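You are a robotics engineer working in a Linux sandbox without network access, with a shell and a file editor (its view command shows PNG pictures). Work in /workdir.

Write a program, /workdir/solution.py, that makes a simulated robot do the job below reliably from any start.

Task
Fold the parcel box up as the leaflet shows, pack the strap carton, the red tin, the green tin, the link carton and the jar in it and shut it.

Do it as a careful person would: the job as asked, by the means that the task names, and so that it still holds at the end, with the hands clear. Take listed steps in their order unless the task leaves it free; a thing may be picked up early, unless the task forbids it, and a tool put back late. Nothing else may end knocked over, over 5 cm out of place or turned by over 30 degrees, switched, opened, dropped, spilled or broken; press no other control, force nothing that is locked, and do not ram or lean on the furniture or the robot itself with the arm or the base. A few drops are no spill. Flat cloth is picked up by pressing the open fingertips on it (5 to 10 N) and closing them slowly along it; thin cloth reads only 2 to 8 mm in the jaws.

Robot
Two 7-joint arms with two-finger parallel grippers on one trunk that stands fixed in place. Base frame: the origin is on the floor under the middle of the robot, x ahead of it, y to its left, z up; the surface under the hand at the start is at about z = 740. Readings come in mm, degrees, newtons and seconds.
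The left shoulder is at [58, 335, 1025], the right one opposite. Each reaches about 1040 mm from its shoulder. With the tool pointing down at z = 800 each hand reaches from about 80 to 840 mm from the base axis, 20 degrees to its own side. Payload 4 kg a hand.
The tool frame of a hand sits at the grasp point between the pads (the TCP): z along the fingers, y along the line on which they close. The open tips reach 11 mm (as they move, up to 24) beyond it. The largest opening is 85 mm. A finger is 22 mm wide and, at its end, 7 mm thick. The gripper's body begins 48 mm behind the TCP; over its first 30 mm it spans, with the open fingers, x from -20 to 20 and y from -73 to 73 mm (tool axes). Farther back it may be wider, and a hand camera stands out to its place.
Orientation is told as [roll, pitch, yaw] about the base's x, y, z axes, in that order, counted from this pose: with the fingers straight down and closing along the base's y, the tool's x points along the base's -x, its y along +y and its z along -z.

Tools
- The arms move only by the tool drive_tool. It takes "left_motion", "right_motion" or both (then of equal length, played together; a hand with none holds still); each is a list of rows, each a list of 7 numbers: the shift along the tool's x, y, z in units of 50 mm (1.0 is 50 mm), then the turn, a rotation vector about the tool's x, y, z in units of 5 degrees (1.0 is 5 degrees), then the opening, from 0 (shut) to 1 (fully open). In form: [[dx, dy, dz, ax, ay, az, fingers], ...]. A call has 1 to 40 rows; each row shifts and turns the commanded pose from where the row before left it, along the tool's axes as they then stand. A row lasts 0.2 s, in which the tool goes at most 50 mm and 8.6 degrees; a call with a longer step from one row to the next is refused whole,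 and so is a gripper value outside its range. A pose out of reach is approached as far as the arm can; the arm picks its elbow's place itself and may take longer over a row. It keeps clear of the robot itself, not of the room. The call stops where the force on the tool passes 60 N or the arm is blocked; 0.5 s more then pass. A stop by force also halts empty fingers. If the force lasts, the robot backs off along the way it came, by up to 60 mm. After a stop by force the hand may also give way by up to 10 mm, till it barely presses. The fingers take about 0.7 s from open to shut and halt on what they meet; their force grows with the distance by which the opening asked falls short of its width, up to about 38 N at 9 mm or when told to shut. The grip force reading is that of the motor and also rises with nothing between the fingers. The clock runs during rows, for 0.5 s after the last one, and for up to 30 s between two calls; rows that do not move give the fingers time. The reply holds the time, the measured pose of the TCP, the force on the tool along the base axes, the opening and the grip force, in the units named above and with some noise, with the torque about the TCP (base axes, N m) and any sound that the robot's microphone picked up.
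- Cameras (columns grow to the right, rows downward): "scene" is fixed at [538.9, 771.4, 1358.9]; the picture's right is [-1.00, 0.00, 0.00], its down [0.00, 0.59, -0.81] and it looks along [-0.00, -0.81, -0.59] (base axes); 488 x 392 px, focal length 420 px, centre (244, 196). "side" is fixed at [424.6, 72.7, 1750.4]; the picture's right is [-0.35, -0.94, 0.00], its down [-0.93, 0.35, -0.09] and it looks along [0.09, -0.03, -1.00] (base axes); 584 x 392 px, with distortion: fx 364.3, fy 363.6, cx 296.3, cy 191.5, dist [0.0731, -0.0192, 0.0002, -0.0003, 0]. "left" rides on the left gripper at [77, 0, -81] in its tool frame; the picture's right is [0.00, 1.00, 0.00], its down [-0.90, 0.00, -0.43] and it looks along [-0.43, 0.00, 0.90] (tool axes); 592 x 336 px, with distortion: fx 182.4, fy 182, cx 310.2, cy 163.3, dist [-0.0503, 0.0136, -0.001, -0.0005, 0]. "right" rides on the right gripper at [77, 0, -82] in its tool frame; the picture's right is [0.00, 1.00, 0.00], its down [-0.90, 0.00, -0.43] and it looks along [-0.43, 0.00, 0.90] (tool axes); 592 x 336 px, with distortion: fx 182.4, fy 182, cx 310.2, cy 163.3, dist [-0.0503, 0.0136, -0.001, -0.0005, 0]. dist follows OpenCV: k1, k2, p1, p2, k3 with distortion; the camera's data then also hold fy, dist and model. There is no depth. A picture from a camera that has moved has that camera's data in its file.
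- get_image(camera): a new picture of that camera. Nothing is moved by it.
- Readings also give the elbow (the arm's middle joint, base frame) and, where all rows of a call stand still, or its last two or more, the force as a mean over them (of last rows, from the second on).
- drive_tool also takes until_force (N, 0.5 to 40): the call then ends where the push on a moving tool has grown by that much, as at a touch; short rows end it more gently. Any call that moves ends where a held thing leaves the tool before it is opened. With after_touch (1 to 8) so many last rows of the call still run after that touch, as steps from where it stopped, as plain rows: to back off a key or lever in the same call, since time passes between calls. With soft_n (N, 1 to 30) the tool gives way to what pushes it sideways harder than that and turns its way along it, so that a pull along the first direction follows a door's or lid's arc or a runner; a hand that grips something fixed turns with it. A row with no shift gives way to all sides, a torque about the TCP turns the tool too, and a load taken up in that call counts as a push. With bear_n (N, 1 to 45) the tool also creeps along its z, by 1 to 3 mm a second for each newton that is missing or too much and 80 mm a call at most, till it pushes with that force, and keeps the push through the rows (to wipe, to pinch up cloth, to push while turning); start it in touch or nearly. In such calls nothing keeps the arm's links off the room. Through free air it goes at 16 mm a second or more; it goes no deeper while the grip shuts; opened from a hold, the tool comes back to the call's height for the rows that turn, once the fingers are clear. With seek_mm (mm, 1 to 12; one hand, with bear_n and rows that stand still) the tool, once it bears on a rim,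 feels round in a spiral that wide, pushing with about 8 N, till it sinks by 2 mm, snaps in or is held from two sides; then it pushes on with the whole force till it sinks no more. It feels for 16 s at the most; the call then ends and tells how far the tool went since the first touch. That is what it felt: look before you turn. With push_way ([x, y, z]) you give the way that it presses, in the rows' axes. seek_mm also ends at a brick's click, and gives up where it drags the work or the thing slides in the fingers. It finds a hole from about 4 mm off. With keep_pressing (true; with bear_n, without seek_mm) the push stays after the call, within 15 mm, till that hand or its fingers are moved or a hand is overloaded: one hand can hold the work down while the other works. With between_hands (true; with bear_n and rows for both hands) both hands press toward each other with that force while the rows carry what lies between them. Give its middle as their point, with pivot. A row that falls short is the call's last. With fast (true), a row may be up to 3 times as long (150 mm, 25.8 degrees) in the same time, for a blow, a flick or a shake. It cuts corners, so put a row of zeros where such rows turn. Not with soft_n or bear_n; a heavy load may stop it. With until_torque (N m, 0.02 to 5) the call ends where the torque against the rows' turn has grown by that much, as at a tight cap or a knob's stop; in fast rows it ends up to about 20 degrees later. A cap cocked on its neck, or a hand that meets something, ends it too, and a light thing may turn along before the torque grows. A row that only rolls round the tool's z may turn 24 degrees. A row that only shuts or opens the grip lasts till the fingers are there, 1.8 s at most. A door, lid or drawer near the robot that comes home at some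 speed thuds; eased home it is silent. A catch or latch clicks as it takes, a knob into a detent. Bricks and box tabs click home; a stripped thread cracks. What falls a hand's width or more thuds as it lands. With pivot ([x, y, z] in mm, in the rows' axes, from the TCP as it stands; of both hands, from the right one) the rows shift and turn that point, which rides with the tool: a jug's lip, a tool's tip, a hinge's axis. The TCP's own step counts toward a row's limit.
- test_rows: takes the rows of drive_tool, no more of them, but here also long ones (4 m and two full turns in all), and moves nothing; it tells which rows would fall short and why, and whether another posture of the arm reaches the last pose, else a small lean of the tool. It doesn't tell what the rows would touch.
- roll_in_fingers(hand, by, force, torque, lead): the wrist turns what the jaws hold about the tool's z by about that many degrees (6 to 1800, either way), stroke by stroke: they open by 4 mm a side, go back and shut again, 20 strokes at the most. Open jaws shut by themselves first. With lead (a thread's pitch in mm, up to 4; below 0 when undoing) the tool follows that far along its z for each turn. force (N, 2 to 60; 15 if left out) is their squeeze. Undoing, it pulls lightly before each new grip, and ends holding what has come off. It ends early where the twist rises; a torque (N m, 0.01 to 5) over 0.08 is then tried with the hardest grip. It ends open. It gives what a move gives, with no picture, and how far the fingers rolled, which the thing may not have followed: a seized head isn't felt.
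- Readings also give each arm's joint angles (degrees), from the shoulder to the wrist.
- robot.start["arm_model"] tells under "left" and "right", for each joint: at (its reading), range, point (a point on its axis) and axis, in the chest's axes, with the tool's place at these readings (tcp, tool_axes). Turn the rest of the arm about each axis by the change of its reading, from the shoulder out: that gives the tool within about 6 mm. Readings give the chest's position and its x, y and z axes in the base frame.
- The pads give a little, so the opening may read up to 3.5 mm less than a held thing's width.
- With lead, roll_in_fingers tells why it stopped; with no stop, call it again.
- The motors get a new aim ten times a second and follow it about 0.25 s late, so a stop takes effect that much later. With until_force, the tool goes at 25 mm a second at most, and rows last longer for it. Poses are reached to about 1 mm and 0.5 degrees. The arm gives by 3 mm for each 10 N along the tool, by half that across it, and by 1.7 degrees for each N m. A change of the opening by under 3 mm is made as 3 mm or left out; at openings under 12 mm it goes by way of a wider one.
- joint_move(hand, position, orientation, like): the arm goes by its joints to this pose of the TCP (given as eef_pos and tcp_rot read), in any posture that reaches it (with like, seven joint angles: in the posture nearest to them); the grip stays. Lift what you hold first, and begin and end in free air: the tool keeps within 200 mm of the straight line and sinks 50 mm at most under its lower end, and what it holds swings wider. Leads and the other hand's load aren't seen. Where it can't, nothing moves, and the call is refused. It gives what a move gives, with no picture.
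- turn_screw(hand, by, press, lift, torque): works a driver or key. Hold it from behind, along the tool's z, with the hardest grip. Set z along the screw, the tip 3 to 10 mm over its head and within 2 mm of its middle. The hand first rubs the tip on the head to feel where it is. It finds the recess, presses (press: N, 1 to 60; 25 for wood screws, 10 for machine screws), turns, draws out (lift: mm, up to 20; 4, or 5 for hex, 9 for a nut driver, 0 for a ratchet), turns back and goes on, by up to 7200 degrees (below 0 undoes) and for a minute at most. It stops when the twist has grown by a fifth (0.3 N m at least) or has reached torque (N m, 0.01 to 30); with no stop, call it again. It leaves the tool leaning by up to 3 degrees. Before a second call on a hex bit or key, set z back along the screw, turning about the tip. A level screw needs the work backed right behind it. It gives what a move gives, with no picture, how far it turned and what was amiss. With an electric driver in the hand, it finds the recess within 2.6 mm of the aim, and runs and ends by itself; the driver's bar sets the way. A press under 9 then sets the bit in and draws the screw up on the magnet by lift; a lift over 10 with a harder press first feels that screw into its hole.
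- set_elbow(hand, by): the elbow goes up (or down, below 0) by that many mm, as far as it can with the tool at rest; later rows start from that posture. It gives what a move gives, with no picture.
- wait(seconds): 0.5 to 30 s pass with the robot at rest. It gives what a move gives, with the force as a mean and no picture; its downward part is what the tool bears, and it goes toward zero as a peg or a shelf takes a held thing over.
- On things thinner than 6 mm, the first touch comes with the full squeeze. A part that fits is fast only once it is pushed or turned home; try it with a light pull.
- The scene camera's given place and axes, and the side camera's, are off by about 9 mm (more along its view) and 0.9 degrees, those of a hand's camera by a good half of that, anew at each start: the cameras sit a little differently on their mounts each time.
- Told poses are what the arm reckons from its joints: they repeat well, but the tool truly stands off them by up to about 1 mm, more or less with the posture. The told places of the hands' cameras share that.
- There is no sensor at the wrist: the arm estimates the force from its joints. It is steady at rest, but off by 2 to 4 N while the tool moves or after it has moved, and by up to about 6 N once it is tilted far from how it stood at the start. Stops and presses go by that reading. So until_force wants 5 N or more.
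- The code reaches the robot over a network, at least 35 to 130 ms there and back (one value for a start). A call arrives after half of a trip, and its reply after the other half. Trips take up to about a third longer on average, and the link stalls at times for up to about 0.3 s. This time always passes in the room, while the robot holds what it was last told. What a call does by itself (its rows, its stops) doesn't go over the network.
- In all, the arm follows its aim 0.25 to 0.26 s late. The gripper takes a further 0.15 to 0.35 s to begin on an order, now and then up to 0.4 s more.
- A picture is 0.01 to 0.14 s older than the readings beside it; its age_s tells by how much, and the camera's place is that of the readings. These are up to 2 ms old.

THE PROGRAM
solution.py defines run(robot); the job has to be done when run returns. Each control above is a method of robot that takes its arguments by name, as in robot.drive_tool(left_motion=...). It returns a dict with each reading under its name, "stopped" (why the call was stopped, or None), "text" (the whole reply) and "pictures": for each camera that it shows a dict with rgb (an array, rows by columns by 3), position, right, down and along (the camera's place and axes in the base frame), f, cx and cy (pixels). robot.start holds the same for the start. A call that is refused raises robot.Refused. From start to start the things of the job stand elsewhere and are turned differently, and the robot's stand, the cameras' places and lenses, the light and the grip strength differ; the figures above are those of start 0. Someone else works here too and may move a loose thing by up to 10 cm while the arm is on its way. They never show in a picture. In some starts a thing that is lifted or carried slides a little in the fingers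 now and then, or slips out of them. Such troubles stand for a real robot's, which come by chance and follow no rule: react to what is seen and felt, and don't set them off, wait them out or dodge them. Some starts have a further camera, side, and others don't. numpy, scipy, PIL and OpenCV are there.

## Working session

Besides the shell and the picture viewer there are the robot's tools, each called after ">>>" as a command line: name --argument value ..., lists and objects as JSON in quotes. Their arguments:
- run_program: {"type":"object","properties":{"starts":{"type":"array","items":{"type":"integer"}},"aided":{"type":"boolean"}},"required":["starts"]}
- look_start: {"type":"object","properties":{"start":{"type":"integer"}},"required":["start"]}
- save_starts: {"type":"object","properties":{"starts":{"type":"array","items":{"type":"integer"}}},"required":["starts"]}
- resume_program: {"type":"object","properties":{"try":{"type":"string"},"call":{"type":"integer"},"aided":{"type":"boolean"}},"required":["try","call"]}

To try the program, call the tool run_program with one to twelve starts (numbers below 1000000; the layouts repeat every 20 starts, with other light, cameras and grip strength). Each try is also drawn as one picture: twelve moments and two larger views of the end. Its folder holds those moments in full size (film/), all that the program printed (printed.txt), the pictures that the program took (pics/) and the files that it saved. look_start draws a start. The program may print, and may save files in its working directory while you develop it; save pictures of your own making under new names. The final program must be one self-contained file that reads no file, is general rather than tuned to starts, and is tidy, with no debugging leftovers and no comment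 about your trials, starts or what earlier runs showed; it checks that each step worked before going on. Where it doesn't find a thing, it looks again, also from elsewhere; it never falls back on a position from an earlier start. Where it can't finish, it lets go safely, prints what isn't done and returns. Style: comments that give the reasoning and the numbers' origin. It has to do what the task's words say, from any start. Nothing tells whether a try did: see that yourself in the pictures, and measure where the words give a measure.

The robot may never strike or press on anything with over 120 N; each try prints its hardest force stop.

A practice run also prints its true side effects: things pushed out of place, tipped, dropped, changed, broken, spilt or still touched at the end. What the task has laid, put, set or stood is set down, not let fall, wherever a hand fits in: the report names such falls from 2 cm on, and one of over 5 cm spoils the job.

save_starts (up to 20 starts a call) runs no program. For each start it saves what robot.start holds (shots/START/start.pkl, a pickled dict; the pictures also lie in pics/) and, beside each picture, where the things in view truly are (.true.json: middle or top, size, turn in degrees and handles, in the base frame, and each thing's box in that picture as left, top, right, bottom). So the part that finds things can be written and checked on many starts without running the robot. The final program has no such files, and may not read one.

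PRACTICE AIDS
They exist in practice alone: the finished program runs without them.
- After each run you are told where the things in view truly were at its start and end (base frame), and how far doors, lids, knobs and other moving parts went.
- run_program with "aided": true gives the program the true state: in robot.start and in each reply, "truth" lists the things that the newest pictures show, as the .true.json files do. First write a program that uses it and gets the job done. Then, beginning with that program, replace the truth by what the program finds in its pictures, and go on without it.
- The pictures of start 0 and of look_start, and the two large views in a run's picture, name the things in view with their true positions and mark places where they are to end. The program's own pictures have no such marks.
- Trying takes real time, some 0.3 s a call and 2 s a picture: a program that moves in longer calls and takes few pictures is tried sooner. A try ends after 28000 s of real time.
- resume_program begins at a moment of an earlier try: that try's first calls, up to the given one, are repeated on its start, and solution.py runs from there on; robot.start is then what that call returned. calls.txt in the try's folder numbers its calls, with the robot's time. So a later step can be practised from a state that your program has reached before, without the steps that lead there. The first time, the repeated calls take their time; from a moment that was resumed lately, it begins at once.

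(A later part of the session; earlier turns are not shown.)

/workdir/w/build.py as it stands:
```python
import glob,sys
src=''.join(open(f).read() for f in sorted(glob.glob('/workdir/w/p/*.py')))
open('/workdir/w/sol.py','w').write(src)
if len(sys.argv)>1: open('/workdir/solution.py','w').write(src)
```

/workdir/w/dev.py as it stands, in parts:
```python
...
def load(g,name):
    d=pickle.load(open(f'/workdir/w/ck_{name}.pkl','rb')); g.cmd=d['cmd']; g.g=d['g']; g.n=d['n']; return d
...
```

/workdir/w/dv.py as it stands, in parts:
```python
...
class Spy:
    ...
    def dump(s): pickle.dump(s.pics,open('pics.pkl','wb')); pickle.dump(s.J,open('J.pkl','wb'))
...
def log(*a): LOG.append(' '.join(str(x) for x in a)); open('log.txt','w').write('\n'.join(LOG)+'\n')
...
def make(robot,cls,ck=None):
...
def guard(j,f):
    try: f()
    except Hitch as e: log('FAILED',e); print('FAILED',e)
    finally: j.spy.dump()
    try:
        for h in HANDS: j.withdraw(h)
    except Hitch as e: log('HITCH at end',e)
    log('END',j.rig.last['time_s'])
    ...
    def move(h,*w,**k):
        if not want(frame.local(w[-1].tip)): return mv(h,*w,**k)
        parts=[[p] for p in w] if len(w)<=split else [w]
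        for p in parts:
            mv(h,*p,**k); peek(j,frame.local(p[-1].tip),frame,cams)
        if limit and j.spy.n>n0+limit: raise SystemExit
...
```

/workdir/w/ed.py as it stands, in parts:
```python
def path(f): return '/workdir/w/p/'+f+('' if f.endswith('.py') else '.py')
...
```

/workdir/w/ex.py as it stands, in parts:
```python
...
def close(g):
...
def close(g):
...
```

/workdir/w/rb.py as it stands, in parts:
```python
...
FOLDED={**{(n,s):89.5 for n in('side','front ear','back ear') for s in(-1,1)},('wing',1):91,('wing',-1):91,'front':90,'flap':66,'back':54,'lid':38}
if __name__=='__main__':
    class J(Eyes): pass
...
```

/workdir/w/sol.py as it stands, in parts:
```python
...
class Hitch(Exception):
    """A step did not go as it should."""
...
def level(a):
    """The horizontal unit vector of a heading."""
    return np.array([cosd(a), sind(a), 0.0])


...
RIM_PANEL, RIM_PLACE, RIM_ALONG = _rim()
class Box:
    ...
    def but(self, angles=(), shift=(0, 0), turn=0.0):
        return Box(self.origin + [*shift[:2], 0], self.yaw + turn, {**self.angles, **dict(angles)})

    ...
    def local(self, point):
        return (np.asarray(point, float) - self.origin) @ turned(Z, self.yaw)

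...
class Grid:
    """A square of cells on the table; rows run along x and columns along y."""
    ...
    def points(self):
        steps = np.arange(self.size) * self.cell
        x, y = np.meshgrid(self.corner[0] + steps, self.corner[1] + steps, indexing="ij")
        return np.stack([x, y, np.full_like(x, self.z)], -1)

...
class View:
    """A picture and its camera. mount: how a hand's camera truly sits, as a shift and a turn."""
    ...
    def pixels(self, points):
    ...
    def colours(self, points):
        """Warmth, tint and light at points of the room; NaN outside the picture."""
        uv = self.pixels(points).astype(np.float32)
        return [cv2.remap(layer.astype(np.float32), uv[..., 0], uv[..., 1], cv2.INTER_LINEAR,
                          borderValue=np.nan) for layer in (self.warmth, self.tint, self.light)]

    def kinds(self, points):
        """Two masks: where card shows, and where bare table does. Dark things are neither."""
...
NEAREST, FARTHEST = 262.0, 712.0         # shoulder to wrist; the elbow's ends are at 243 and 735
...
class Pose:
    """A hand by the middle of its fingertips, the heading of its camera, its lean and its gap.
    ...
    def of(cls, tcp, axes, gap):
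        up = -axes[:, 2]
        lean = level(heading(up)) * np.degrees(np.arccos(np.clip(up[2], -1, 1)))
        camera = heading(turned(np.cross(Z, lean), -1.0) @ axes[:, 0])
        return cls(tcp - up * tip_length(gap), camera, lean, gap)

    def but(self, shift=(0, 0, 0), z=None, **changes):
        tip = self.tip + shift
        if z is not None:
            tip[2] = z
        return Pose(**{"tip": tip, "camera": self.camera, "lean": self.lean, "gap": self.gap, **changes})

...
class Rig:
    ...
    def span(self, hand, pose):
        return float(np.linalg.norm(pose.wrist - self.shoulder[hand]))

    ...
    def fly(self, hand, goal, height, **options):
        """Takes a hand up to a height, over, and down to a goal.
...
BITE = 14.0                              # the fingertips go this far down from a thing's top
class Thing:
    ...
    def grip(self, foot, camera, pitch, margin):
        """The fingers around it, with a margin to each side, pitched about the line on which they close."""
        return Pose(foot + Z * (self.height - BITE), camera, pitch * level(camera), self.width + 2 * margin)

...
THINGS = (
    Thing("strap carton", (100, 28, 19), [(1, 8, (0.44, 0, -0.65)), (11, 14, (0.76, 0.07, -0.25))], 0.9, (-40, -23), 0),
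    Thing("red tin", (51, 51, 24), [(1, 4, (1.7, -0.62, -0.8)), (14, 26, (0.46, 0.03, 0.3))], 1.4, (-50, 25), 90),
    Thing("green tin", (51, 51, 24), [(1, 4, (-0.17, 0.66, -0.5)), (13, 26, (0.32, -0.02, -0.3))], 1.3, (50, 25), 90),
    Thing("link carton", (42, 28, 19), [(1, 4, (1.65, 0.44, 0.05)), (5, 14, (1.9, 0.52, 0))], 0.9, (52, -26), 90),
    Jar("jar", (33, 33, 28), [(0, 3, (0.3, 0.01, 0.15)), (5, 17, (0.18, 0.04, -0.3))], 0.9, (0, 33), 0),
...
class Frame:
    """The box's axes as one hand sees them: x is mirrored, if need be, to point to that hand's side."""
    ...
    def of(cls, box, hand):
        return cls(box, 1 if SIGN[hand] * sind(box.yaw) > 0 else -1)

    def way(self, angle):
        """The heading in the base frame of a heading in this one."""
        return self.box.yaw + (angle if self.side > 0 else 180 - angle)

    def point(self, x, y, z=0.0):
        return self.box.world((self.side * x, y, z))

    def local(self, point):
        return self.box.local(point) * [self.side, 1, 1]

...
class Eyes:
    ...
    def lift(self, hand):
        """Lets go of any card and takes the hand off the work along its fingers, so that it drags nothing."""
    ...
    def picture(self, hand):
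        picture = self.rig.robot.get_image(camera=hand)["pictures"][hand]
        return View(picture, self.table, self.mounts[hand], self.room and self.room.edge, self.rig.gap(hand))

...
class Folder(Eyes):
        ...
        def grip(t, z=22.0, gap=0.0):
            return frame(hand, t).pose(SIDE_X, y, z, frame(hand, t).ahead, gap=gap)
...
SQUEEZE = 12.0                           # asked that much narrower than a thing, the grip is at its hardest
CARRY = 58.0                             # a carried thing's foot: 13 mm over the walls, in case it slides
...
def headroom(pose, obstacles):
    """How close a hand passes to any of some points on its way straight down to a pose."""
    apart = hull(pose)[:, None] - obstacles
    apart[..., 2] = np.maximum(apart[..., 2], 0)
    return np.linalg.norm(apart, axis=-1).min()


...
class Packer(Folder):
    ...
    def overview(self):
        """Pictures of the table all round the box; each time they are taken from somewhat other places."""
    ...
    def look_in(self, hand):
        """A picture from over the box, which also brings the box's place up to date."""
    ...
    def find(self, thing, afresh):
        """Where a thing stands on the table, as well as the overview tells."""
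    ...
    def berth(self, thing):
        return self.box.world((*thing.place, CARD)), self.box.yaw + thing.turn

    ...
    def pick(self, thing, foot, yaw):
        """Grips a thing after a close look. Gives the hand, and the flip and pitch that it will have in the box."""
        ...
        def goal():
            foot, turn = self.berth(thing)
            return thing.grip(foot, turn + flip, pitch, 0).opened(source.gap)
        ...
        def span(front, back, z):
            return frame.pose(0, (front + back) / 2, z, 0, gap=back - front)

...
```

```bash
cd /workdir/w; cat mont.py | head -30; cat ov.py | head -40; ls /workdir/runs/102_start56 /workdir/runs/102_start56/pics | head -30; sed -n '/STEP 14/,$p' /workdir/runs/102_start56/log.txt | cut -c1-170 | head -20; cat /workdir/shots/0/pics/*scene*.true.json | head -c 3000
```

```text
import sys,glob,os
from PIL import Image, ImageDraw
# mont.py run cols scale pattern [l t r b]
d=sorted(glob.glob('/workdir/runs/*'))[-1] if sys.argv[1]=='.' else glob.glob(f'/workdir/runs/{sys.argv[1]}*')[0]
cols=int(sys.argv[2]); s=float(sys.argv[3])
fs=sorted(f for p in sys.argv[4].split(',') for f in glob.glob(f'{d}/{p}.png'))
ims=[Image.open(f).convert('RGB') for f in fs]
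if len(sys.argv)>5: ims=[i.crop(tuple(int(a) for a in sys.argv[5:9])) for i in ims]
ims=[i.resize((int(i.width*s),int(i.height*s)),Image.BICUBIC) for i in ims]
w=max(i.width for i in ims); h=max(i.height for i in ims)
M=Image.new('RGB',(w*min(cols,len(ims)),h*((len(ims)+cols-1)//cols)))
for k,(i,f) in enumerate(zip(ims,fs)):
    ImageDraw.Draw(i).text((3,3),os.path.basename(f)[:-4],fill=(255,255,0)); M.paste(i,((k%cols)*w,(k//cols)*h))
M.save('/workdir/w/a.png'); print(M.size,len(fs))
"ov.py run idx... : pictures with the model outline (red) and classes"
import sys,glob,pickle
from sol import *
d=sorted(glob.glob(f'/workdir/runs/{sys.argv[1]}*'))[-1]; P=pickle.load(open(d+'/pics.pkl','rb'))
T=[]
for i in map(int,sys.argv[2:]):
    p=P[i]; v=View(p,740.,p['mount']); w,t,l=np.nan_to_num(v.warmth,nan=.4),v.tint,v.light
    im=np.asarray(p['rgb']).copy()
    card=(w>.68)&(w<2.1)&(abs(t)<.3)&(l>-1.1); bare=(w<.24)&(abs(t)<.14)&(l>-.8)&(l<.6)
    k=np.zeros_like(im); k[card]=(230,170,60); k[bare]=(60,90,230)
    print(i,p['cam'],p['box'] and p['box'].local(v.eye).round())
    T.append(np.vstack([im,k]))
cv2.imwrite('/workdir/w/a.png',np.hstack(T)[...,::-1])
/workdir/runs/102_start56:
J.pkl
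calls.txt
ck1.pkl
ck10.pkl
ck11.pkl
ck12.pkl
ck13.pkl
ck14.pkl
ck2.pkl
ck3.pkl
ck4.pkl
ck5.pkl
ck6.pkl
ck7.pkl
ck8.pkl
ck9.pkl
film
film.png
log.txt
pics
pics.pkl
printed.txt
solution.py

/workdir/runs/102_start56/pics:
000_left.json
000_left.png
000_right.json
000_right.png
STEP 14 call 386 t=928 packing the green tin []
  find [ 393.2 -335.3] 0 err [0.2 2.7] 0 tilt 0 z 0
  plan [ 393.2 -335.3] ('right', 0, 0.0, 0)
  measure pic50 [ 391.3 -337.4] 0 err [-1.7  0.6] 0 tilt 0 z 0
   TXT 397 stopped in row 9 (right hand): the held thing left the tool; the commanded pose is now the measured one
 HITCH stopped in row 9 (right hand): the held thing left the tool; the commanded pose is now the measured one ['File "/workdir/w/sol.py", line 1470, in bring', 'File "/w
  pic52 n402 share 1.00 box [419.9 -97.6] 270.8 err [0.4 0.1] -0.8
 RETRY 1
  pic53 n404 share 0.99 box [419.7 -97.1] 270.8 err [0.9 0.2] -0.8
  inbox pic53 False off [32.1 -7.8] 0 tilt 51
   TXT 473 right hand out of reach, approached as far as the arm can: row 1
 HITCH it was not found ['File "/workdir/w/sol.py", line 1489, in stow']
  pic85 n479 share 1.00 box [419.6 -97.7] 270.8 err [0.3 0.4] -0.8
 RETRY 2
  pic86 n481 share 0.99 box [419.6 -96.8] 270.6 err [1.2 0.4] -0.6
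  inbox pic86 False off [32.4 -7.5] 0 tilt 51
 HITCH it was not found ['File "/workdir/w/sol.py", line 1489, in stow']
   TXT 554 right hand out of reach, approached as far as the arm can: row 1
  pic118 n556 share 1.00 box [420.1 -97.3] 270.8 err [ 0.7 -0.1] -0.8
 RETRY 3
{"time_s": 0.0, "things": [{"name": "parcel box", "centre": [448.0, 89.0, 741.0], "size": [213.0, 138.0, 3.0], "yaw": -124.0, "tilt": 0, "foot_top_z": [740.0, 743.0], "box": [232, 202, 337, 283]}, {"name": "strap carton", "centre": [559.0, 292.0, 749.0], "size": [100.0, 28.0, 19.0], "yaw": -64.0, "tilt": 0, "foot_top_z": [740.0, 759.0], "box": [215, 287, 253, 341]}, {"name": "parcel box inside", "top": [449.0, 88.0, 743.0], "size": [186.0, 101.0], "yaw": -124.0}, {"name": "red tin", "centre": [723.0, 312.0, 752.0], "size": [51.0, 51.0, 24.0], "yaw": -42.0, "tilt": 0, "foot_top_z": [740.0, 764.0], "box": [122, 305, 154, 337]}, {"name": "green tin", "centre": [434.0, -157.0, 752.0], "size": [51.0, 51.0, 24.0], "yaw": 77.0, "tilt": 0, "foot_top_z": [740.0, 764.0], "box": [276, 163, 295, 180]}, {"name": "link carton", "centre": [637.0, -208.0, 749.0], "size": [42.0, 28.0, 19.0], "yaw": -95.0, "tilt": 0, "foot_top_z": [740.0, 759.0], "box": [203, 155, 215, 169]}, {"name": "jar", "centre": [735.0, -154.0, 754.0], "size": [33.0, 33.0, 28.0], "yaw": 5.0, "tilt": 0, "foot_top_z": [740.0, 768.0], "box": [163, 164, 177, 179]}, {"name": "parcel box left side", "centre": [521.0, 194.0, 741.0], "moves": "turns", "axis": [0.82, -0.57, 0.0], "pivot": [508.0, 177.0, 741.0], "now": 0.0, "shut_open": [90.0, 0.0], "box": [221, 254, 289, 297]}, {"name": "parcel box left front ear", "centre": [444.0, 247.0, 741.0], "handles": [[422.0, 251.0, 741.0]], "moves": "turns", "axis": [0.57, 0.82, 0.0], "pivot": [467.0, 232.0, 741.0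], "now": -0.0, "shut_open": [90.0, 0.0], "box": [278, 283, 314, 307]}, {"name": "parcel box left back ear", "centre": [595.0, 143.0, 741.0], "handles": [[605.0, 126.0, 741.0]], "moves": "turns", "axis": [-0.57, -0.82, 0.0], "pivot": [575.0, 158.0, 741.0], "now": 0.0, "shut_open": [90.0, 0.0], "box": [205, 245, 232, 266]}, {"name": "parcel box right lid wing", "centre": [529.0, -110.0, 741.0], "handles": [[530.0, -124.0, 741.0]], "moves": "turns", "axis": [-0.82, 0.57, 0.0], "pivot": [536.0, -95.0, 741.0], "now": 0.0, "shut_open": [90.0, 0.0], "box": [228, 176, 267, 196]}, {"name": "parcel box front wall", "centre": [373.0, 140.0, 741.0], "moves": "turns", "axis": [0.57, 0.82, 0.0], "pivot": [391.0, 128.0, 741.0], "now": -0.0, "shut_open": [90.0, 0.0], "box": [291, 223, 356, 294]}, {"name": "parcel box wall top", "centre": [353.0, 154.0, 741.0], "moves": "turns", "axis": [0.57, 0.82, 0.0], "pivot": [356.0, 152.0, 741.0], "now": -0.0, "shut_open": [90.0, 0.0], "box": [312, 231, 358, 294]}, {"name": "parcel box inner wall", "centre": [333.0, 168.0, 741.0], "handles": [[322.0, 176.0, 741.0]], "moves": "turns", "axis": [0.57, 0.82, 0.0], "pivot": [350.0, 156.0, 741.0], "now": -0.0, "shut_open": [90.0, 0.0], "box": [315, 232, 376, 303]}, {"name": "parcel box right back ear", "centre": [450.0, -68.0, 741.0], "handles": [[467.0, -75.0, 741.0]], "moves": "turns", "axis": [-0.57, -0.82, 0.0], "pivot": [429.0, -55.0, 741.0], "now": 0.0, "shut_open": [90.0, 0.
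```

```bash
cd /workdir/w; python3 - <<'F'
import pickle,cv2,numpy as np
P=pickle.load(open('/workdir/runs/102_start56/pics.pkl','rb'))
ims=[cv2.resize(np.asarray(P[i]['rgb']),None,fx=1.5,fy=1.5,interpolation=cv2.INTER_CUBIC) for i in (50,52,53,49)]
cv2.imwrite('a.png',np.vstack([np.hstack(ims[:2]),np.hstack(ims[2:])])[...,::-1])
print([t for t in P[53]['truth'] if 'tin' in t['name'] or 'inside' in t['name']])
P=pickle.load(open('/workdir/runs/102_start57/pics.pkl','rb'))
print(len(P),[ (i,p['n']) for i,p in enumerate(P)][-30:])
F
cat /workdir/runs/102_start56/printed.txt | head
```

```text
[{'name': 'parcel box inside', 'top': [422.0, -98.0, 743.0], 'size': [186.0, 101.0], 'yaw': -90.0}, {'name': 'red tin', 'centre': [446.0, -48.0, 755.0], 'size': [51.0, 51.0, 24.0], 'yaw': -55.0, 'tilt': 0, 'foot_top_z': [743.0, 767.0]}, {'name': 'green tin', 'centre': [438.0, -179.0, 770.0], 'size': [51.0, 51.0, 24.0], 'yaw': 129.0, 'tilt': 51, 'foot_top_z': [736.0, 804.0]}]
76 [(46, 363), (47, 365), (48, 367), (49, 370), (50, 372), (51, 374), (52, 379), (53, 387), (54, 394), (55, 398), (56, 406), (57, 412), (58, 417), (59, 425), (60, 431), (61, 434), (62, 442), (63, 448), (64, 451), (65, 459), (66, 465), (67, 479), (68, 481), (69, 483), (70, 511), (71, 513), (72, 515), (73, 523), (74, 525), (75, 527)]
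packing the green tin: stopped in row 9 (right hand): the held thing left the tool; the commanded pose is now the measured one
packing the green tin: it was not found
packing the green tin: it was not found
packing the green tin: it was not found
packing the green tin: it was not found
FAILED packing the green tin did not work
```

View /workdir/w/a.png

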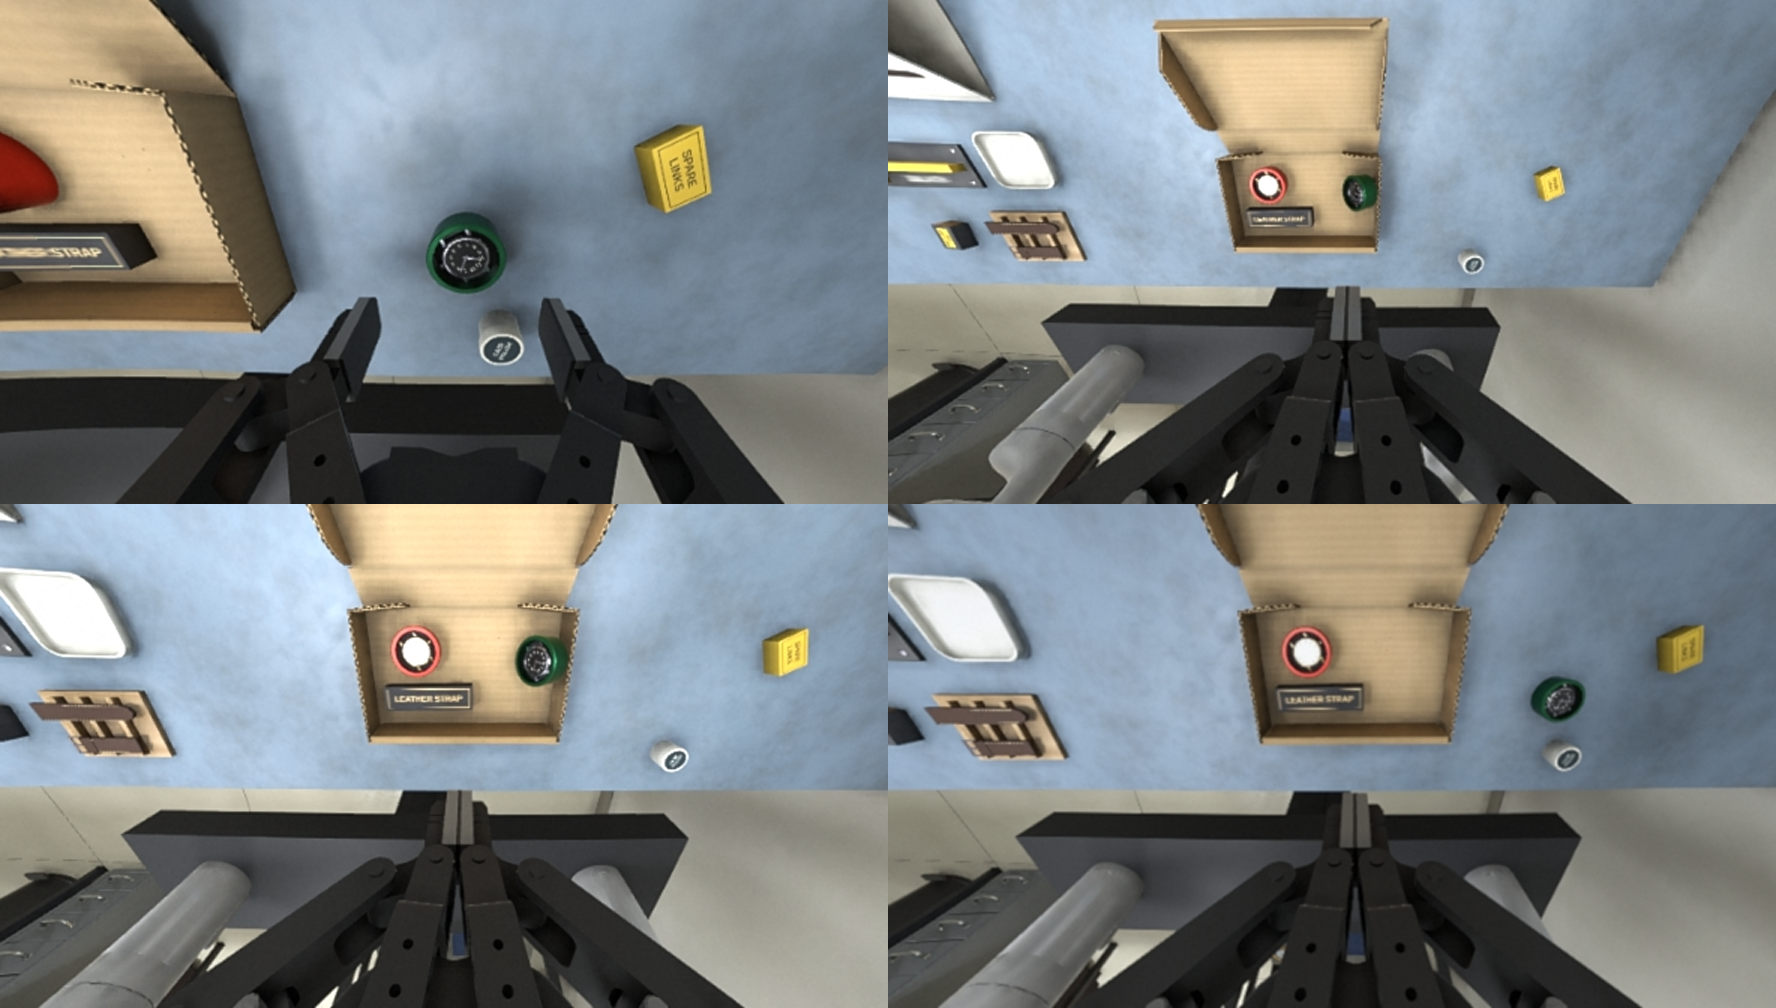

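```bash
cd /workdir/w; cat >> dv.py <<'F'
def truth_of(j,th,hand=None):
    for c in ('scene',):
        r=j.spy.get_image(camera=c)
    return j.spy.fresh.get(th.name)
def dropper(j,rng,where=None):
    "makes the next carry let go near a wall or over a packed thing"
    def carry(hand,thing,goal):
        height=j.table+CARRY+thing.height-BITE; here=j.rig.aim[hand]
        j.rig.move(hand,here.but(z=height),step=15)
        fr=Frame.of(j.box,hand); kind=where or rng.choice(['side','side','side','front','on'] if j.packed else ['side','side','side','front'])
        d=rng.uniform(-.45,.45)*(thing.width if thing.round else (thing.length+thing.width)/2)
        if kind=='side': p=fr.point(106+d+8,rng.uniform(-40,10)); way=level(fr.way(180+rng.uniform(-25,25)))
        elif kind=='front': p=fr.point(rng.uniform(-60,70),-66-d-8); way=level(fr.way(110+rng.uniform(-25,25)))
        else: f=list(j.packed.values())[rng.integers(len(j.packed))][0]; p=f+rng.uniform(-25,25,3); way=level(fr.way(180))
        cam=goal.camera+(0 if thing.round else rng.uniform(-25,25))
        at=Pose([p[0],p[1],height],cam,goal.lean,here.gap)
        j.rig.fly(hand,at.but(-45*way),height,step=25)
        j.rig.move(hand,at.but(-45*way,gap=here.gap+SQUEEZE+8),at.but(gap=here.gap+SQUEEZE+8),at.but(10*way,gap=here.gap+SQUEEZE+8),step=25)
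        log('  DROP',thing.name,kind,round(d))
        raise Hitch('dropped')
    return carry
F
cat > /workdir/solution.py <<'F'
import sys; sys.path.insert(0,'/workdir/w')
from dv import *
import dv
def run(robot):
    j=make(robot,Packer,'/workdir/runs/102_start57/ck13.pkl')
    rng=np.random.default_rng(int(__import__('time').time())); cases=[]
    def body():
      j.overview()
      for th in [THINGS[k] for k in (1,2,3,4,0)]:
        found=j.packed.pop(th,None) or j.find(th,0); before=j.room
        for n in range(4):
            try: hand,flip,pitch=j.pick(th,*found)
            except Hitch as e: log('pick failed',e); break
            foot,turn=j.berth(th)
            try: dropper(j,rng)(hand,th,th.grip(foot,turn+flip,pitch,0))
            except Hitch: pass
            at=j.rig.aim[hand].tip.copy(); j.lift(hand); n0=len(j.spy.pics)
            v=j.look_in(hand); t=j.spy.fresh.get(th.name)
            if not t: log('lost'); break
            c=np.array(t['centre']); log('   landed',j.box.local(c),'tilt',t['tilt'],'moved',round(np.linalg.norm((c-at)[:2])))
            if t['tilt']<3 and c[2]-th.height/2<746:
                found=(np.array([c[0],c[1],743. if c[2]-th.height/2>741.6 else 740.]),t['yaw']); continue
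            obstacles=j.box.carry(RIM_PANEL,RIM_PLACE); close=[]
            for cam in range(-150,151,60):
                p=Pose([*(c[:2]+rng.normal(0,6,2)),740+95],cam,gap=80)
                if headroom(p,obstacles)>12 and NEAREST<j.rig.span(hand,p)<FARTHEST:
                    j.rig.fly(hand,p,740+j.ceiling,still=3); j.picture(hand); close.append(len(j.spy.pics)-1); j.spy.pics[-1]['gap']=80
            cases.append(dict(name=th.name,truth=t,inbox=n0,close=close,at=at,packed={k.name:v for k,v in j.packed.items()},box=j.box.but()))
            pickle.dump(cases,open('cases.pkl','wb'))
            break
    guard(j,body)
F
grep "^STEP 13" /workdir/runs/102_start57/log.txt; python3 build.py
```

```text
STEP 13 call 394 t=976 packing the red tin []
```

>>> resume_program --try "102_start57" --call 394 --aided true

```text
start 57: the program ran to its end; ended at 1273 s after 148 calls; force stops 0; side effects: pb green was dropped, not set down; green tin was let fall 6 cm into its place; link carton was let fall 4 cm into its place; jar was let fall 3 cm into its place; picture: runs/109_start57/film.png
truly, at the start (base frame, mm): parcel box middle [428.0, 11.0, 741.0], turned -94.0 degrees; strap carton middle [389.0, 269.0, 749.0], turned -45.0 degrees; parcel box inside top [430.0, 11.0, 743.0], turned -94.0 degrees; red tin middle [250.0, 263.0, 752.0], turned -135.0 degrees; green tin middle [291.0, -189.0, 752.0], turned 27.0 degrees; link carton middle [473.0, -269.0, 749.0], turned -44.0 degrees; jar middle [443.0, -204.0, 754.0], turned -139.0 degrees; parcel box left side middle [436.0, 139.0, 741.0], turned to 0.0 degrees (shut 90.0, open 0.0); parcel box left back ear middle [526.0, 133.0, 741.0], turned to 0.0 degrees (shut 90.0, open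 0.0); parcel box left front ear middle [344.0, 144.0, 741.0], turned to -0.0 degrees (shut 90.0, open 0.0); parcel box right back ear middle [510.0, -123.0, 741.0], turned to 0.0 degrees (shut 90.0, open 0.0); parcel box right side middle [420.0, -117.0, 741.0], turned to 0.0 degrees (shut 90.0, open 0.0); parcel box back wall middle [519.0, 5.0, 741.0], turned to -0.0 degrees (shut 90.0, open 0.0); parcel box front wall middle [337.0, 17.0, 741.0], turned to -0.0 degrees (shut 90.0, open 0.0); parcel box right lid wing middle [599.0, -119.0, 741.0], turned to 0.0 degrees (shut 90.0, open 0.0); parcel box wall top middle [313.0, 18.0, 741.0], turned to -0.0 degrees (shut 90.0, open 0.0)
truly, at the end (base frame, mm): parcel box middle [424.0, -14.0, 741.0], turned -89.0 degrees; strap carton middle [401.0, 28.0, 752.0], turned -89.0 degrees; parcel box inside top [426.0, -14.0, 743.0], turned -89.0 degrees; red tin middle [407.0, 142.0, 752.0], turned -69.0 degrees; green tin middle [395.0, -175.0, 752.0], turned -4.0 degrees; link carton middle [317.0, -63.0, 761.0], turned -175.0 degrees; jar middle [399.0, 15.0, 776.0], turned -51.0 degrees; tail strap middle [327.0, 511.0, 759.0], turned -90.0 degrees; dish middle [430.0, 475.0, 747.0], turned -90.0 degrees; buckle strap middle [283.0, 513.0, 759.0], turned -90.0 degrees; strap rest middle [305.0, 510.0, 748.0], turned -90.0 degrees; sanding block middle [310.0, 640.0, 751.0], turned -10.0 degrees; watch leaflet middle [603.0, 680.0, 873.0], turned -90.0 degrees; parcel box right side middle [426.0, -121.0, 763.0], turned to 89.2 degrees (shut 90.0, open 0.0); parcel box right lid wing middle [564.0, -112.0, 828.0], turned to 94.0 degrees (shut 90.0, open 0.0); parcel box right front ear middle [359.0, -95.0, 763.0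], turned to 89.5 degrees (shut 90.0, open 0.0)
truly, parts that move: parcel box left side turns from 90 (shut) to 0 (open) degrees: 0 at the start, 0 to 152.3 on the way, 89.9 at the end; parcel box left back ear turns from 90 (shut) to 0 (open) degrees: 0 at the start, -50.6 to 144.5 on the way, 85.9 at the end; parcel box left front ear turns from 90 (shut) to 0 (open) degrees: -0 at the start, -50.7 to 143.4 on the way, 89.5 at the end; parcel box right back ear turns from 90 (shut) to 0 (open) degrees: 0 at the start, -33.8 to 143.6 on the way, 85.1 at the end; parcel box right side turns from 90 (shut) to 0 (open) degrees: 0 at the start, 0 to 148 on the way, 89.2 at the end; parcel box back wall turns from 90 (shut) to 0 (open) degrees: -0 at the start, -0.2 to 43.5 on the way, 42.8 at the end; parcel box front wall turns from 90 (shut) to 0 (open) degrees: -0 at the start, -0.1 to 90.7 on the way, 89.3 at the end; parcel box right lid wing turns from 90 (shut) to 0 (open) degrees: 0 at the start, 0 to 159.5 on the way, 94 at the end
```

```bash
grep -v "pic[0-9]* n\|measure\|plan" $(ls -d /workdir/runs/[01]* | tail -1)/log.txt | cut -c1-160
```

```text
  find [253.  260.8] 0 err [ 3.  -2.2] 0 tilt 0 z 0
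  DROP red tin front 1
   landed [ -19.6 -117.6   12. ] tilt 0 moved 54
  DROP red tin side 15
   landed [-167.4   16.8   12. ] tilt 0 moved 51
  DROP red tin side -22
   landed [-157.2  -12.6   12. ] tilt 0 moved 70
  DROP red tin side 13
   landed [-156.1  -14.7   12. ] tilt 0 moved 39
  find [ 292.5 -188.7] 0 err [1.5 0.3] 0 tilt 0 z 0
  DROP green tin side 16
   landed [160.3 -30.   12. ] tilt 0 moved 41
   TXT 477 stopped in row 5 (right hand): the force on the tool changed by as much as was asked; the commanded pose now lies on the row's line, as far along as 
pick failed a finger came down on something
  find [ 473.1 -268.7] 132 err [0.1 0.3] -4 tilt 0 z 0
  DROP link carton front -15
   landed [  47.7 -106.6   21. ] tilt 90 moved 58
   TXT 494 right hand out of reach, approached as far as the arm can: row 1
  find [ 442.5 -204.7] 0 err [-0.5 -1.7] 0 tilt 0 z 0
  DROP jar on 14
   landed [-29.4 -23.7  36. ] tilt 0 moved 29
   TXT 521 right hand out of reach, approached as far as the arm can: row 1
   TXT 525 right hand out of reach, approached as far as the arm can: row 1
   TXT 535 right hand out of reach, approached as far as the arm can: row 1
pick failed it is no longer where it was
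END 1273.1
```

```bash
cd /workdir/w; sed -n '/DROP green/,/pick failed/p' /workdir/runs/109*/log.txt | cut -c1-160; python3 - <<'F'
import pickle,cv2,numpy as np,sys
sys.path.insert(0,'.')
d='/workdir/runs/109_start57/'
P=pickle.load(open(d+'pics.pkl','rb')); C=pickle.load(open(d+'cases.pkl','rb'))
print([(c['name'],c['close']) for c in C],[(i,p['n']) for i,p in enumerate(P) if 465<p['n']<480])
ids=[i for i,p in enumerate(P) if 472<p['n']<478]+C[0]['close'][:3]+C[1]['close'][:2]
ims=[np.asarray(P[i]['rgb']) for i in ids[:6]]
cv2.imwrite('a.png',np.vstack([np.hstack(ims[:3]),np.hstack(ims[3:6])])[...,::-1])
F
```

```text
  DROP green tin side 16
  pic15 n472 share 0.99 box [423.1 -14.4] 270.7 err [-0.3  0.9] 0.3
   landed [160.3 -30.   12. ] tilt 0 moved 41
  plan [ 395. -175.] ('right', 60, 0.0, 0)
  measure pic16 [ 394.  -176.1] 0 err [-1.  -1.1] 0 tilt 0 z 0
   TXT 477 stopped in row 5 (right hand): the force on the tool changed by as much as was asked; the commanded pose now lies on the row's line, as far along as 
pick failed a finger came down on something
[('link carton', [19, 20, 21, 22, 23, 24]), ('jar', [27, 28, 29, 30, 31, 32])] [(15, 472), (16, 475)]
```

View /workdir/w/a.png

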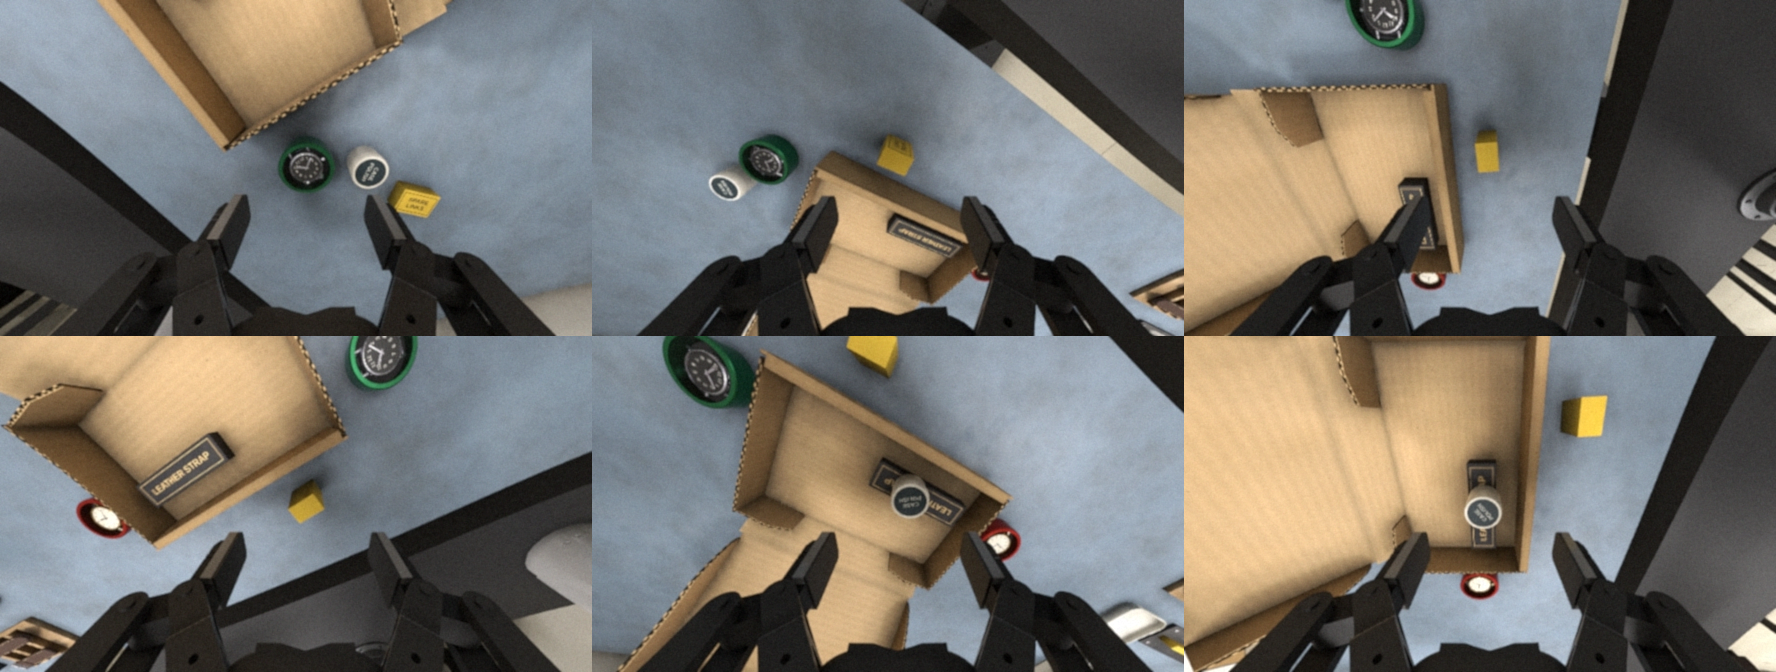

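```bash
cd /workdir/w; sed -i 's/at.but(-45\*way)/at.but(-42*way)/; s/j.rig.move(hand,at.but(-45\*way,gap=here.gap+SQUEEZE+8),at.but(gap=here.gap+SQUEEZE+8),at.but(10\*way,gap=here.gap+SQUEEZE+8),step=25)/j.rig.move(hand,at.but(-18*way),at.but(6*way,gap=here.gap+SQUEEZE+8),at.but(30*way,gap=here.gap+SQUEEZE+8),step=25)/; s/106+d+8/106+d/; s/-66-d-8/-66-d/' dv.py; sed -i 's/for k in (1,2,3,4,0)/for k in (0,1,2,3,4)/' /workdir/solution.py; tail -12 dv.py
```

```text
        fr=Frame.of(j.box,hand); kind=where or rng.choice(['side','side','side','front','on'] if j.packed else ['side','side','side','front'])
        d=rng.uniform(-.45,.45)*(thing.width if thing.round else (thing.length+thing.width)/2)
        if kind=='side': p=fr.point(106+d,rng.uniform(-40,10)); way=level(fr.way(180+rng.uniform(-25,25)))
        elif kind=='front': p=fr.point(rng.uniform(-60,70),-66-d); way=level(fr.way(110+rng.uniform(-25,25)))
        else: f=list(j.packed.values())[rng.integers(len(j.packed))][0]; p=f+rng.uniform(-25,25,3); way=level(fr.way(180))
        cam=goal.camera+(0 if thing.round else rng.uniform(-25,25))
        at=Pose([p[0],p[1],height],cam,goal.lean,here.gap)
        j.rig.fly(hand,at.but(-42*way),height,step=25)
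        j.rig.move(hand,at.but(-18*way),at.but(6*way,gap=here.gap+SQUEEZE+8),at.but(30*way,gap=here.gap+SQUEEZE+8),step=25)
        log('  DROP',thing.name,kind,round(d))
        raise Hitch('dropped')
    return carry
```

>>> resume_program --try "102_start57" --call 394 --aided true

```text
start 57: the program ran to its end; ended at 1318 s after 150 calls; force stops 0; side effects: pb links was dropped, not set down; red tin was let fall 2 cm into its place; green tin was let fall 4 cm into its place; link carton was let fall 6 cm into its place; jar was let fall 4 cm into its place; picture: runs/110_start57/film.png
truly, at the start (base frame, mm): parcel box middle [428.0, 11.0, 741.0], turned -94.0 degrees; strap carton middle [389.0, 269.0, 749.0], turned -45.0 degrees; parcel box inside top [430.0, 11.0, 743.0], turned -94.0 degrees; red tin middle [250.0, 263.0, 752.0], turned -135.0 degrees; green tin middle [291.0, -189.0, 752.0], turned 27.0 degrees; link carton middle [473.0, -269.0, 749.0], turned -44.0 degrees; jar middle [443.0, -204.0, 754.0], turned -139.0 degrees; parcel box left side middle [436.0, 139.0, 741.0], turned to 0.0 degrees (shut 90.0, open 0.0); parcel box left back ear middle [526.0, 133.0, 741.0], turned to 0.0 degrees (shut 90.0, open 0.0); parcel box left front ear middle [344.0, 144.0, 741.0], turned to -0.0 degrees (shut 90.0, open 0.0); parcel box right back ear middle [510.0, -123.0, 741.0], turned to 0.0 degrees (shut 90.0, open 0.0); parcel box right side middle [420.0, -117.0, 741.0], turned to 0.0 degrees (shut 90.0, open 0.0); parcel box back wall middle [519.0, 5.0, 741.0], turned to -0.0 degrees (shut 90.0, open 0.0); parcel box front wall middle [337.0, 17.0, 741.0], turned to -0.0 degrees (shut 90.0, open 0.0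); parcel box right lid wing middle [599.0, -119.0, 741.0], turned to 0.0 degrees (shut 90.0, open 0.0); parcel box wall top middle [313.0, 18.0, 741.0], turned to -0.0 degrees (shut 90.0, open 0.0)
truly, at the end (base frame, mm): parcel box middle [424.0, -8.0, 741.0], turned -90.0 degrees; strap carton middle [401.0, 31.0, 752.0], turned -90.0 degrees; parcel box inside top [426.0, -8.0, 743.0], turned -90.0 degrees; red tin middle [383.0, 40.0, 786.0], turned -113.0 degrees; green tin middle [393.0, -130.0, 765.0], turned 0.0 degrees; link carton middle [309.0, -48.0, 749.0], turned 159.0 degrees; jar middle [398.0, -94.0, 759.0], turned 16.0 degrees; tail strap middle [327.0, 511.0, 759.0], turned -90.0 degrees; dish middle [430.0, 475.0, 747.0], turned -90.0 degrees; buckle strap middle [283.0, 513.0, 759.0], turned -90.0 degrees; strap rest middle [305.0, 510.0, 748.0], turned -90.0 degrees; sanding block middle [310.0, 640.0, 751.0], turned -10.0 degrees; deep steel case middle [422.0, 700.0, 768.0], turned -90.0 degrees; watch leaflet middle [603.0, 680.0, 873.0], turned -90.0 degrees; parcel box right side middle [424.0, -115.0, 763.0], turned to 89.2 degrees (shut 90.0, open 0.0); parcel box right lid wing middle [561.0, -109.0, 829.0], turned to 94.0 degrees (shut 90.0, open 0.0)
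truly, parts that move: parcel box left side turns from 90 (shut) to 0 (open) degrees: 0 at the start, 0 to 89.9 on the way, 89.9 at the end; parcel box left back ear turns from 90 (shut) to 0 (open) degrees: 0 at the start, 0 to 85.9 on the way, 85.9 at the end; parcel box left front ear turns from 90 (shut) to 0 (open) degrees: -0 at the start, -0 to 89.5 on the way, 89.5 at the end; parcel box right back ear turns from 90 (shut) to 0 (open) degrees: 0 at the start, 0 to 85.2 on the way, 85.2 at the end; parcel box right side turns from 90 (shut) to 0 (open) degrees: 0 at the start, 0 to 89.2 on the way, 89.2 at the end; parcel box back wall turns from 90 (shut) to 0 (open) degrees: -0 at the start, -0 to 43.3 on the way, 43.2 at the end; parcel box front wall turns from 90 (shut) to 0 (open) degrees: -0 at the start, -0 to 89.3 on the way, 89.3 at the end; parcel box right lid wing turns from 90 (shut) to 0 (open) degrees: 0 at the start, 0 to 94 on the way, 94 at the end
```

```bash
grep -v "pic[0-9]* n\|measure\|plan\|out of reach" $(ls -d /workdir/runs/[01]* | tail -1)/log.txt | cut -c1-160
```

```text
   TXT 430 stopped in row 6 (left hand): the force on the tool changed by as much as was asked; the commanded pose now lies on the row's line, as far along as t
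pick failed a finger came down on something
  find [253.  260.6] 0 err [ 3.  -2.4] 0 tilt 0 z 0
  DROP red tin front -13
   landed [-47.9 -40.5  46. ] tilt 34 moved 17
  find [ 292.1 -189.5] 0 err [ 1.1 -0.5] 0 tilt 0 z 0
  DROP green tin side 16
   landed [122.  -31.3  25. ] tilt 88 moved 30
  find [ 474.4 -268.7] 138 err [1.4 0.3] 2 tilt 0 z 0
  DROP link carton front 3
   landed [  40.8 -113.7    9. ] tilt 180 moved 74
  find [ 442.4 -204.7] 0 err [-0.6 -0.7] 0 tilt 0 z 0
  DROP jar side 9
   landed [ 86.2 -24.2  19. ] tilt 88 moved 11
END 1318.3
```

```bash
cd /workdir/w; head -8 /workdir/runs/110*/log.txt | cut -c1-200; python3 - <<'F'
import pickle,cv2,numpy as np,sys
sys.path.insert(0,'.')
d='/workdir/runs/110_start57/'
P=pickle.load(open(d+'pics.pkl','rb')); C=pickle.load(open(d+'cases.pkl','rb'))
print([(c['name'],c['close']) for c in C])
rows=[]
for c in C:
    ims=[np.asarray(P[i]['rgb'])[40:260,146:446] for i in c['close']]; ims+=[ims[0]*0]*(6-len(ims)); rows.append(np.hstack(ims))
cv2.imwrite('a.png',np.vstack(rows)[...,::-1])
F
```

```text
  plan [401.4  31.9] ('left', 270.0, 0.0, 0)
  measure pic6 [399.8  30.4] 66 err [-1.2 -0.6] -24 tilt 0 z 3
  plan [399.8  30.4] ('left', np.float64(246.462104376535), 0.0, 0)
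  measure pic7 [409.6  20.7] 114 err [  8.6 -10.3] 24 tilt 0 z 3
  plan [409.6  20.7] ('left', np.float64(293.99693657204284), 0.0, 0)
  measure pic8 [391.4  26.9] 66 err [-9.6 -4.1] -24 tilt 0 z 3
  plan [391.4  26.9] ('left', np.float64(66.5), 0.0, 0)
  measure pic9 [387.3  42.5] 113 err [-13.7  11.5] 23 tilt 0 z 3
[('red tin', [13, 14, 15, 16, 17, 18]), ('green tin', [21, 22, 23, 24, 25, 26]), ('link carton', [29, 30, 31, 32, 33, 34]), ('jar', [37, 38, 39, 40, 41, 42])]
```

View /workdir/w/a.png

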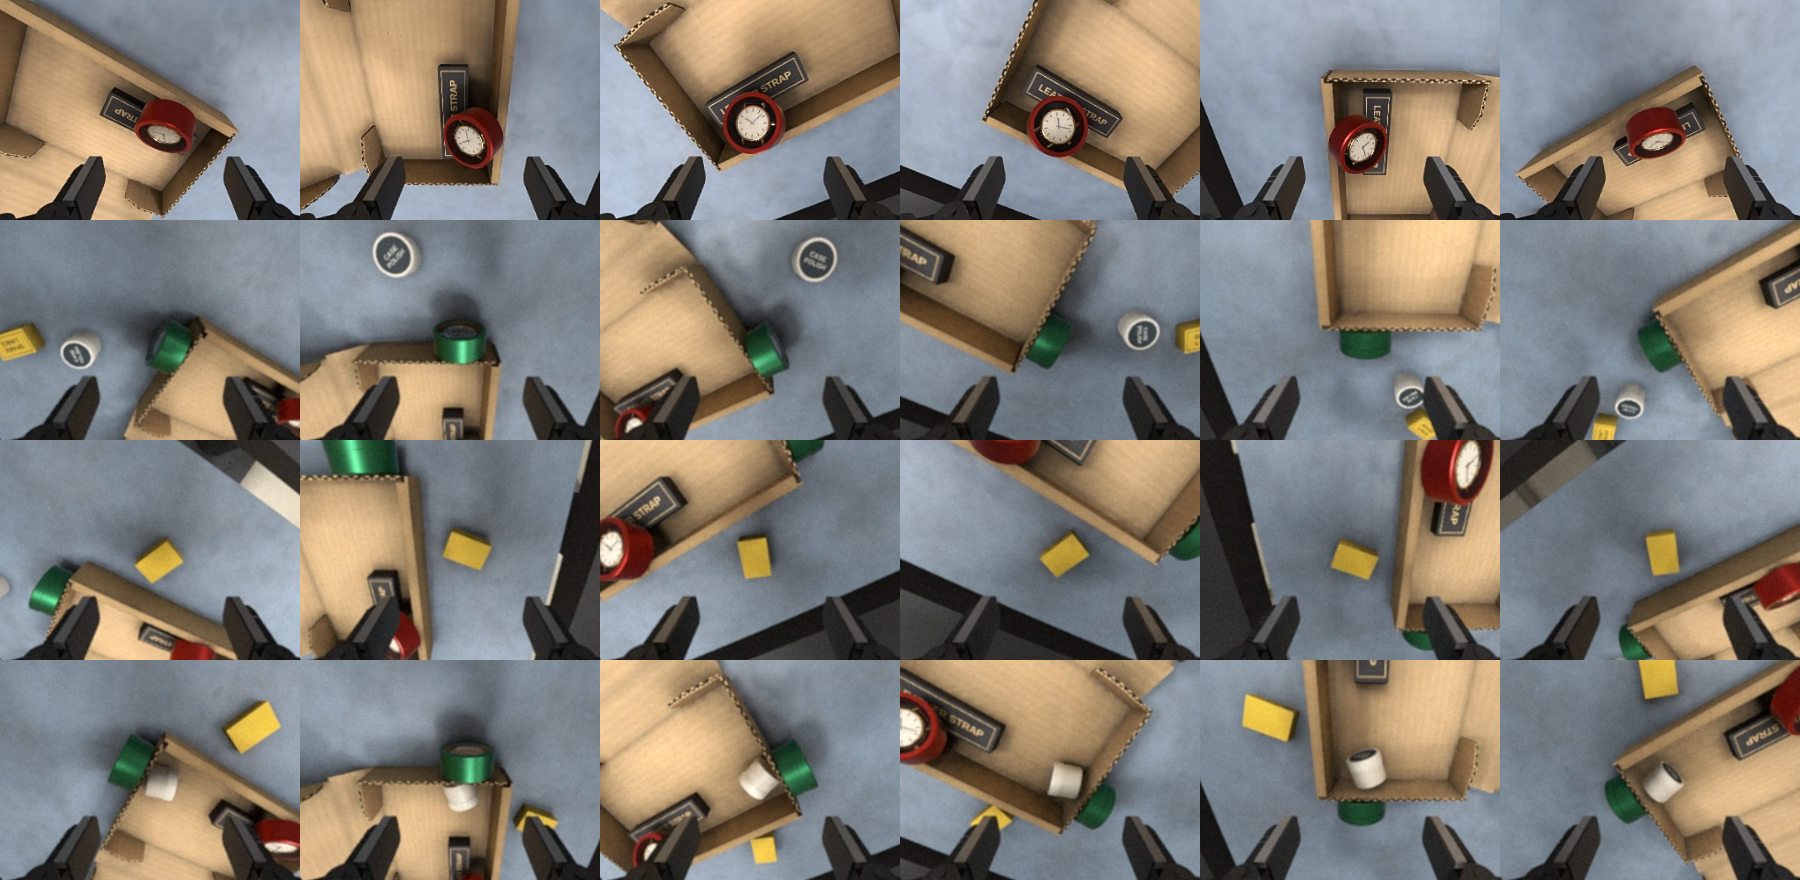

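```bash
cd /workdir/w; cat > cs.py <<'F'
import pickle,glob,sys,time
from sol import *
np.set_printoptions(precision=1,suppress=True,linewidth=200)
BY={t.name:t for t in THINGS}
def cases(pat='*'):
    for f in sorted(glob.glob(f'/workdir/runs/{pat}/cases.pkl')):
        P=pickle.load(open(f.replace('cases','pics'),'rb'))
        for c in pickle.load(open(f,'rb')):
            mk=lambda i:View(P[i],740.,P[i]['mount'],None,P[i]['aim'][P[i]['cam']].gap)
            c['views']=[mk(i) for i in c['close']]; c['top']=mk(c['inbox']); c['rgb']=[np.asarray(P[i]['rgb']) for i in c['close']]; c['run']=f.split('/')[3]
            yield c
if __name__=='__main__':
    rows=[]
    for c in cases():
        ims=[]
        for v,rgb in list(zip(c['views'],c['rgb']))[::2]:
            g=Grid(np.array([*c['truth']['centre']]),60,0.6); p=g.points(); card,bare=v.kinds(p); w,t,l=v.colours(p); uv=v.pixels(p).astype(np.float32)
            k=np.full((g.size,g.size,3),255,np.uint8); k[l<-.5]=60; k[t>.22]=(0,200,0); k[(t>.22)&(w>.9)]=(255,255,0); k[t<-.22]=(255,0,0); k[card]=(200,140,50); k[bare]=(60,90,230); k[np.isnan(w)]=0
            ims+=[cv2.remap(rgb,uv[...,0],uv[...,1],cv2.INTER_LINEAR),k]
        rows.append(np.hstack(ims+[ims[0]*0]*(6-len(ims))))
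    cv2.imwrite('a.png',np.vstack(rows)[...,::-1])
F
python3 cs.py
```

```text
(no output)
```

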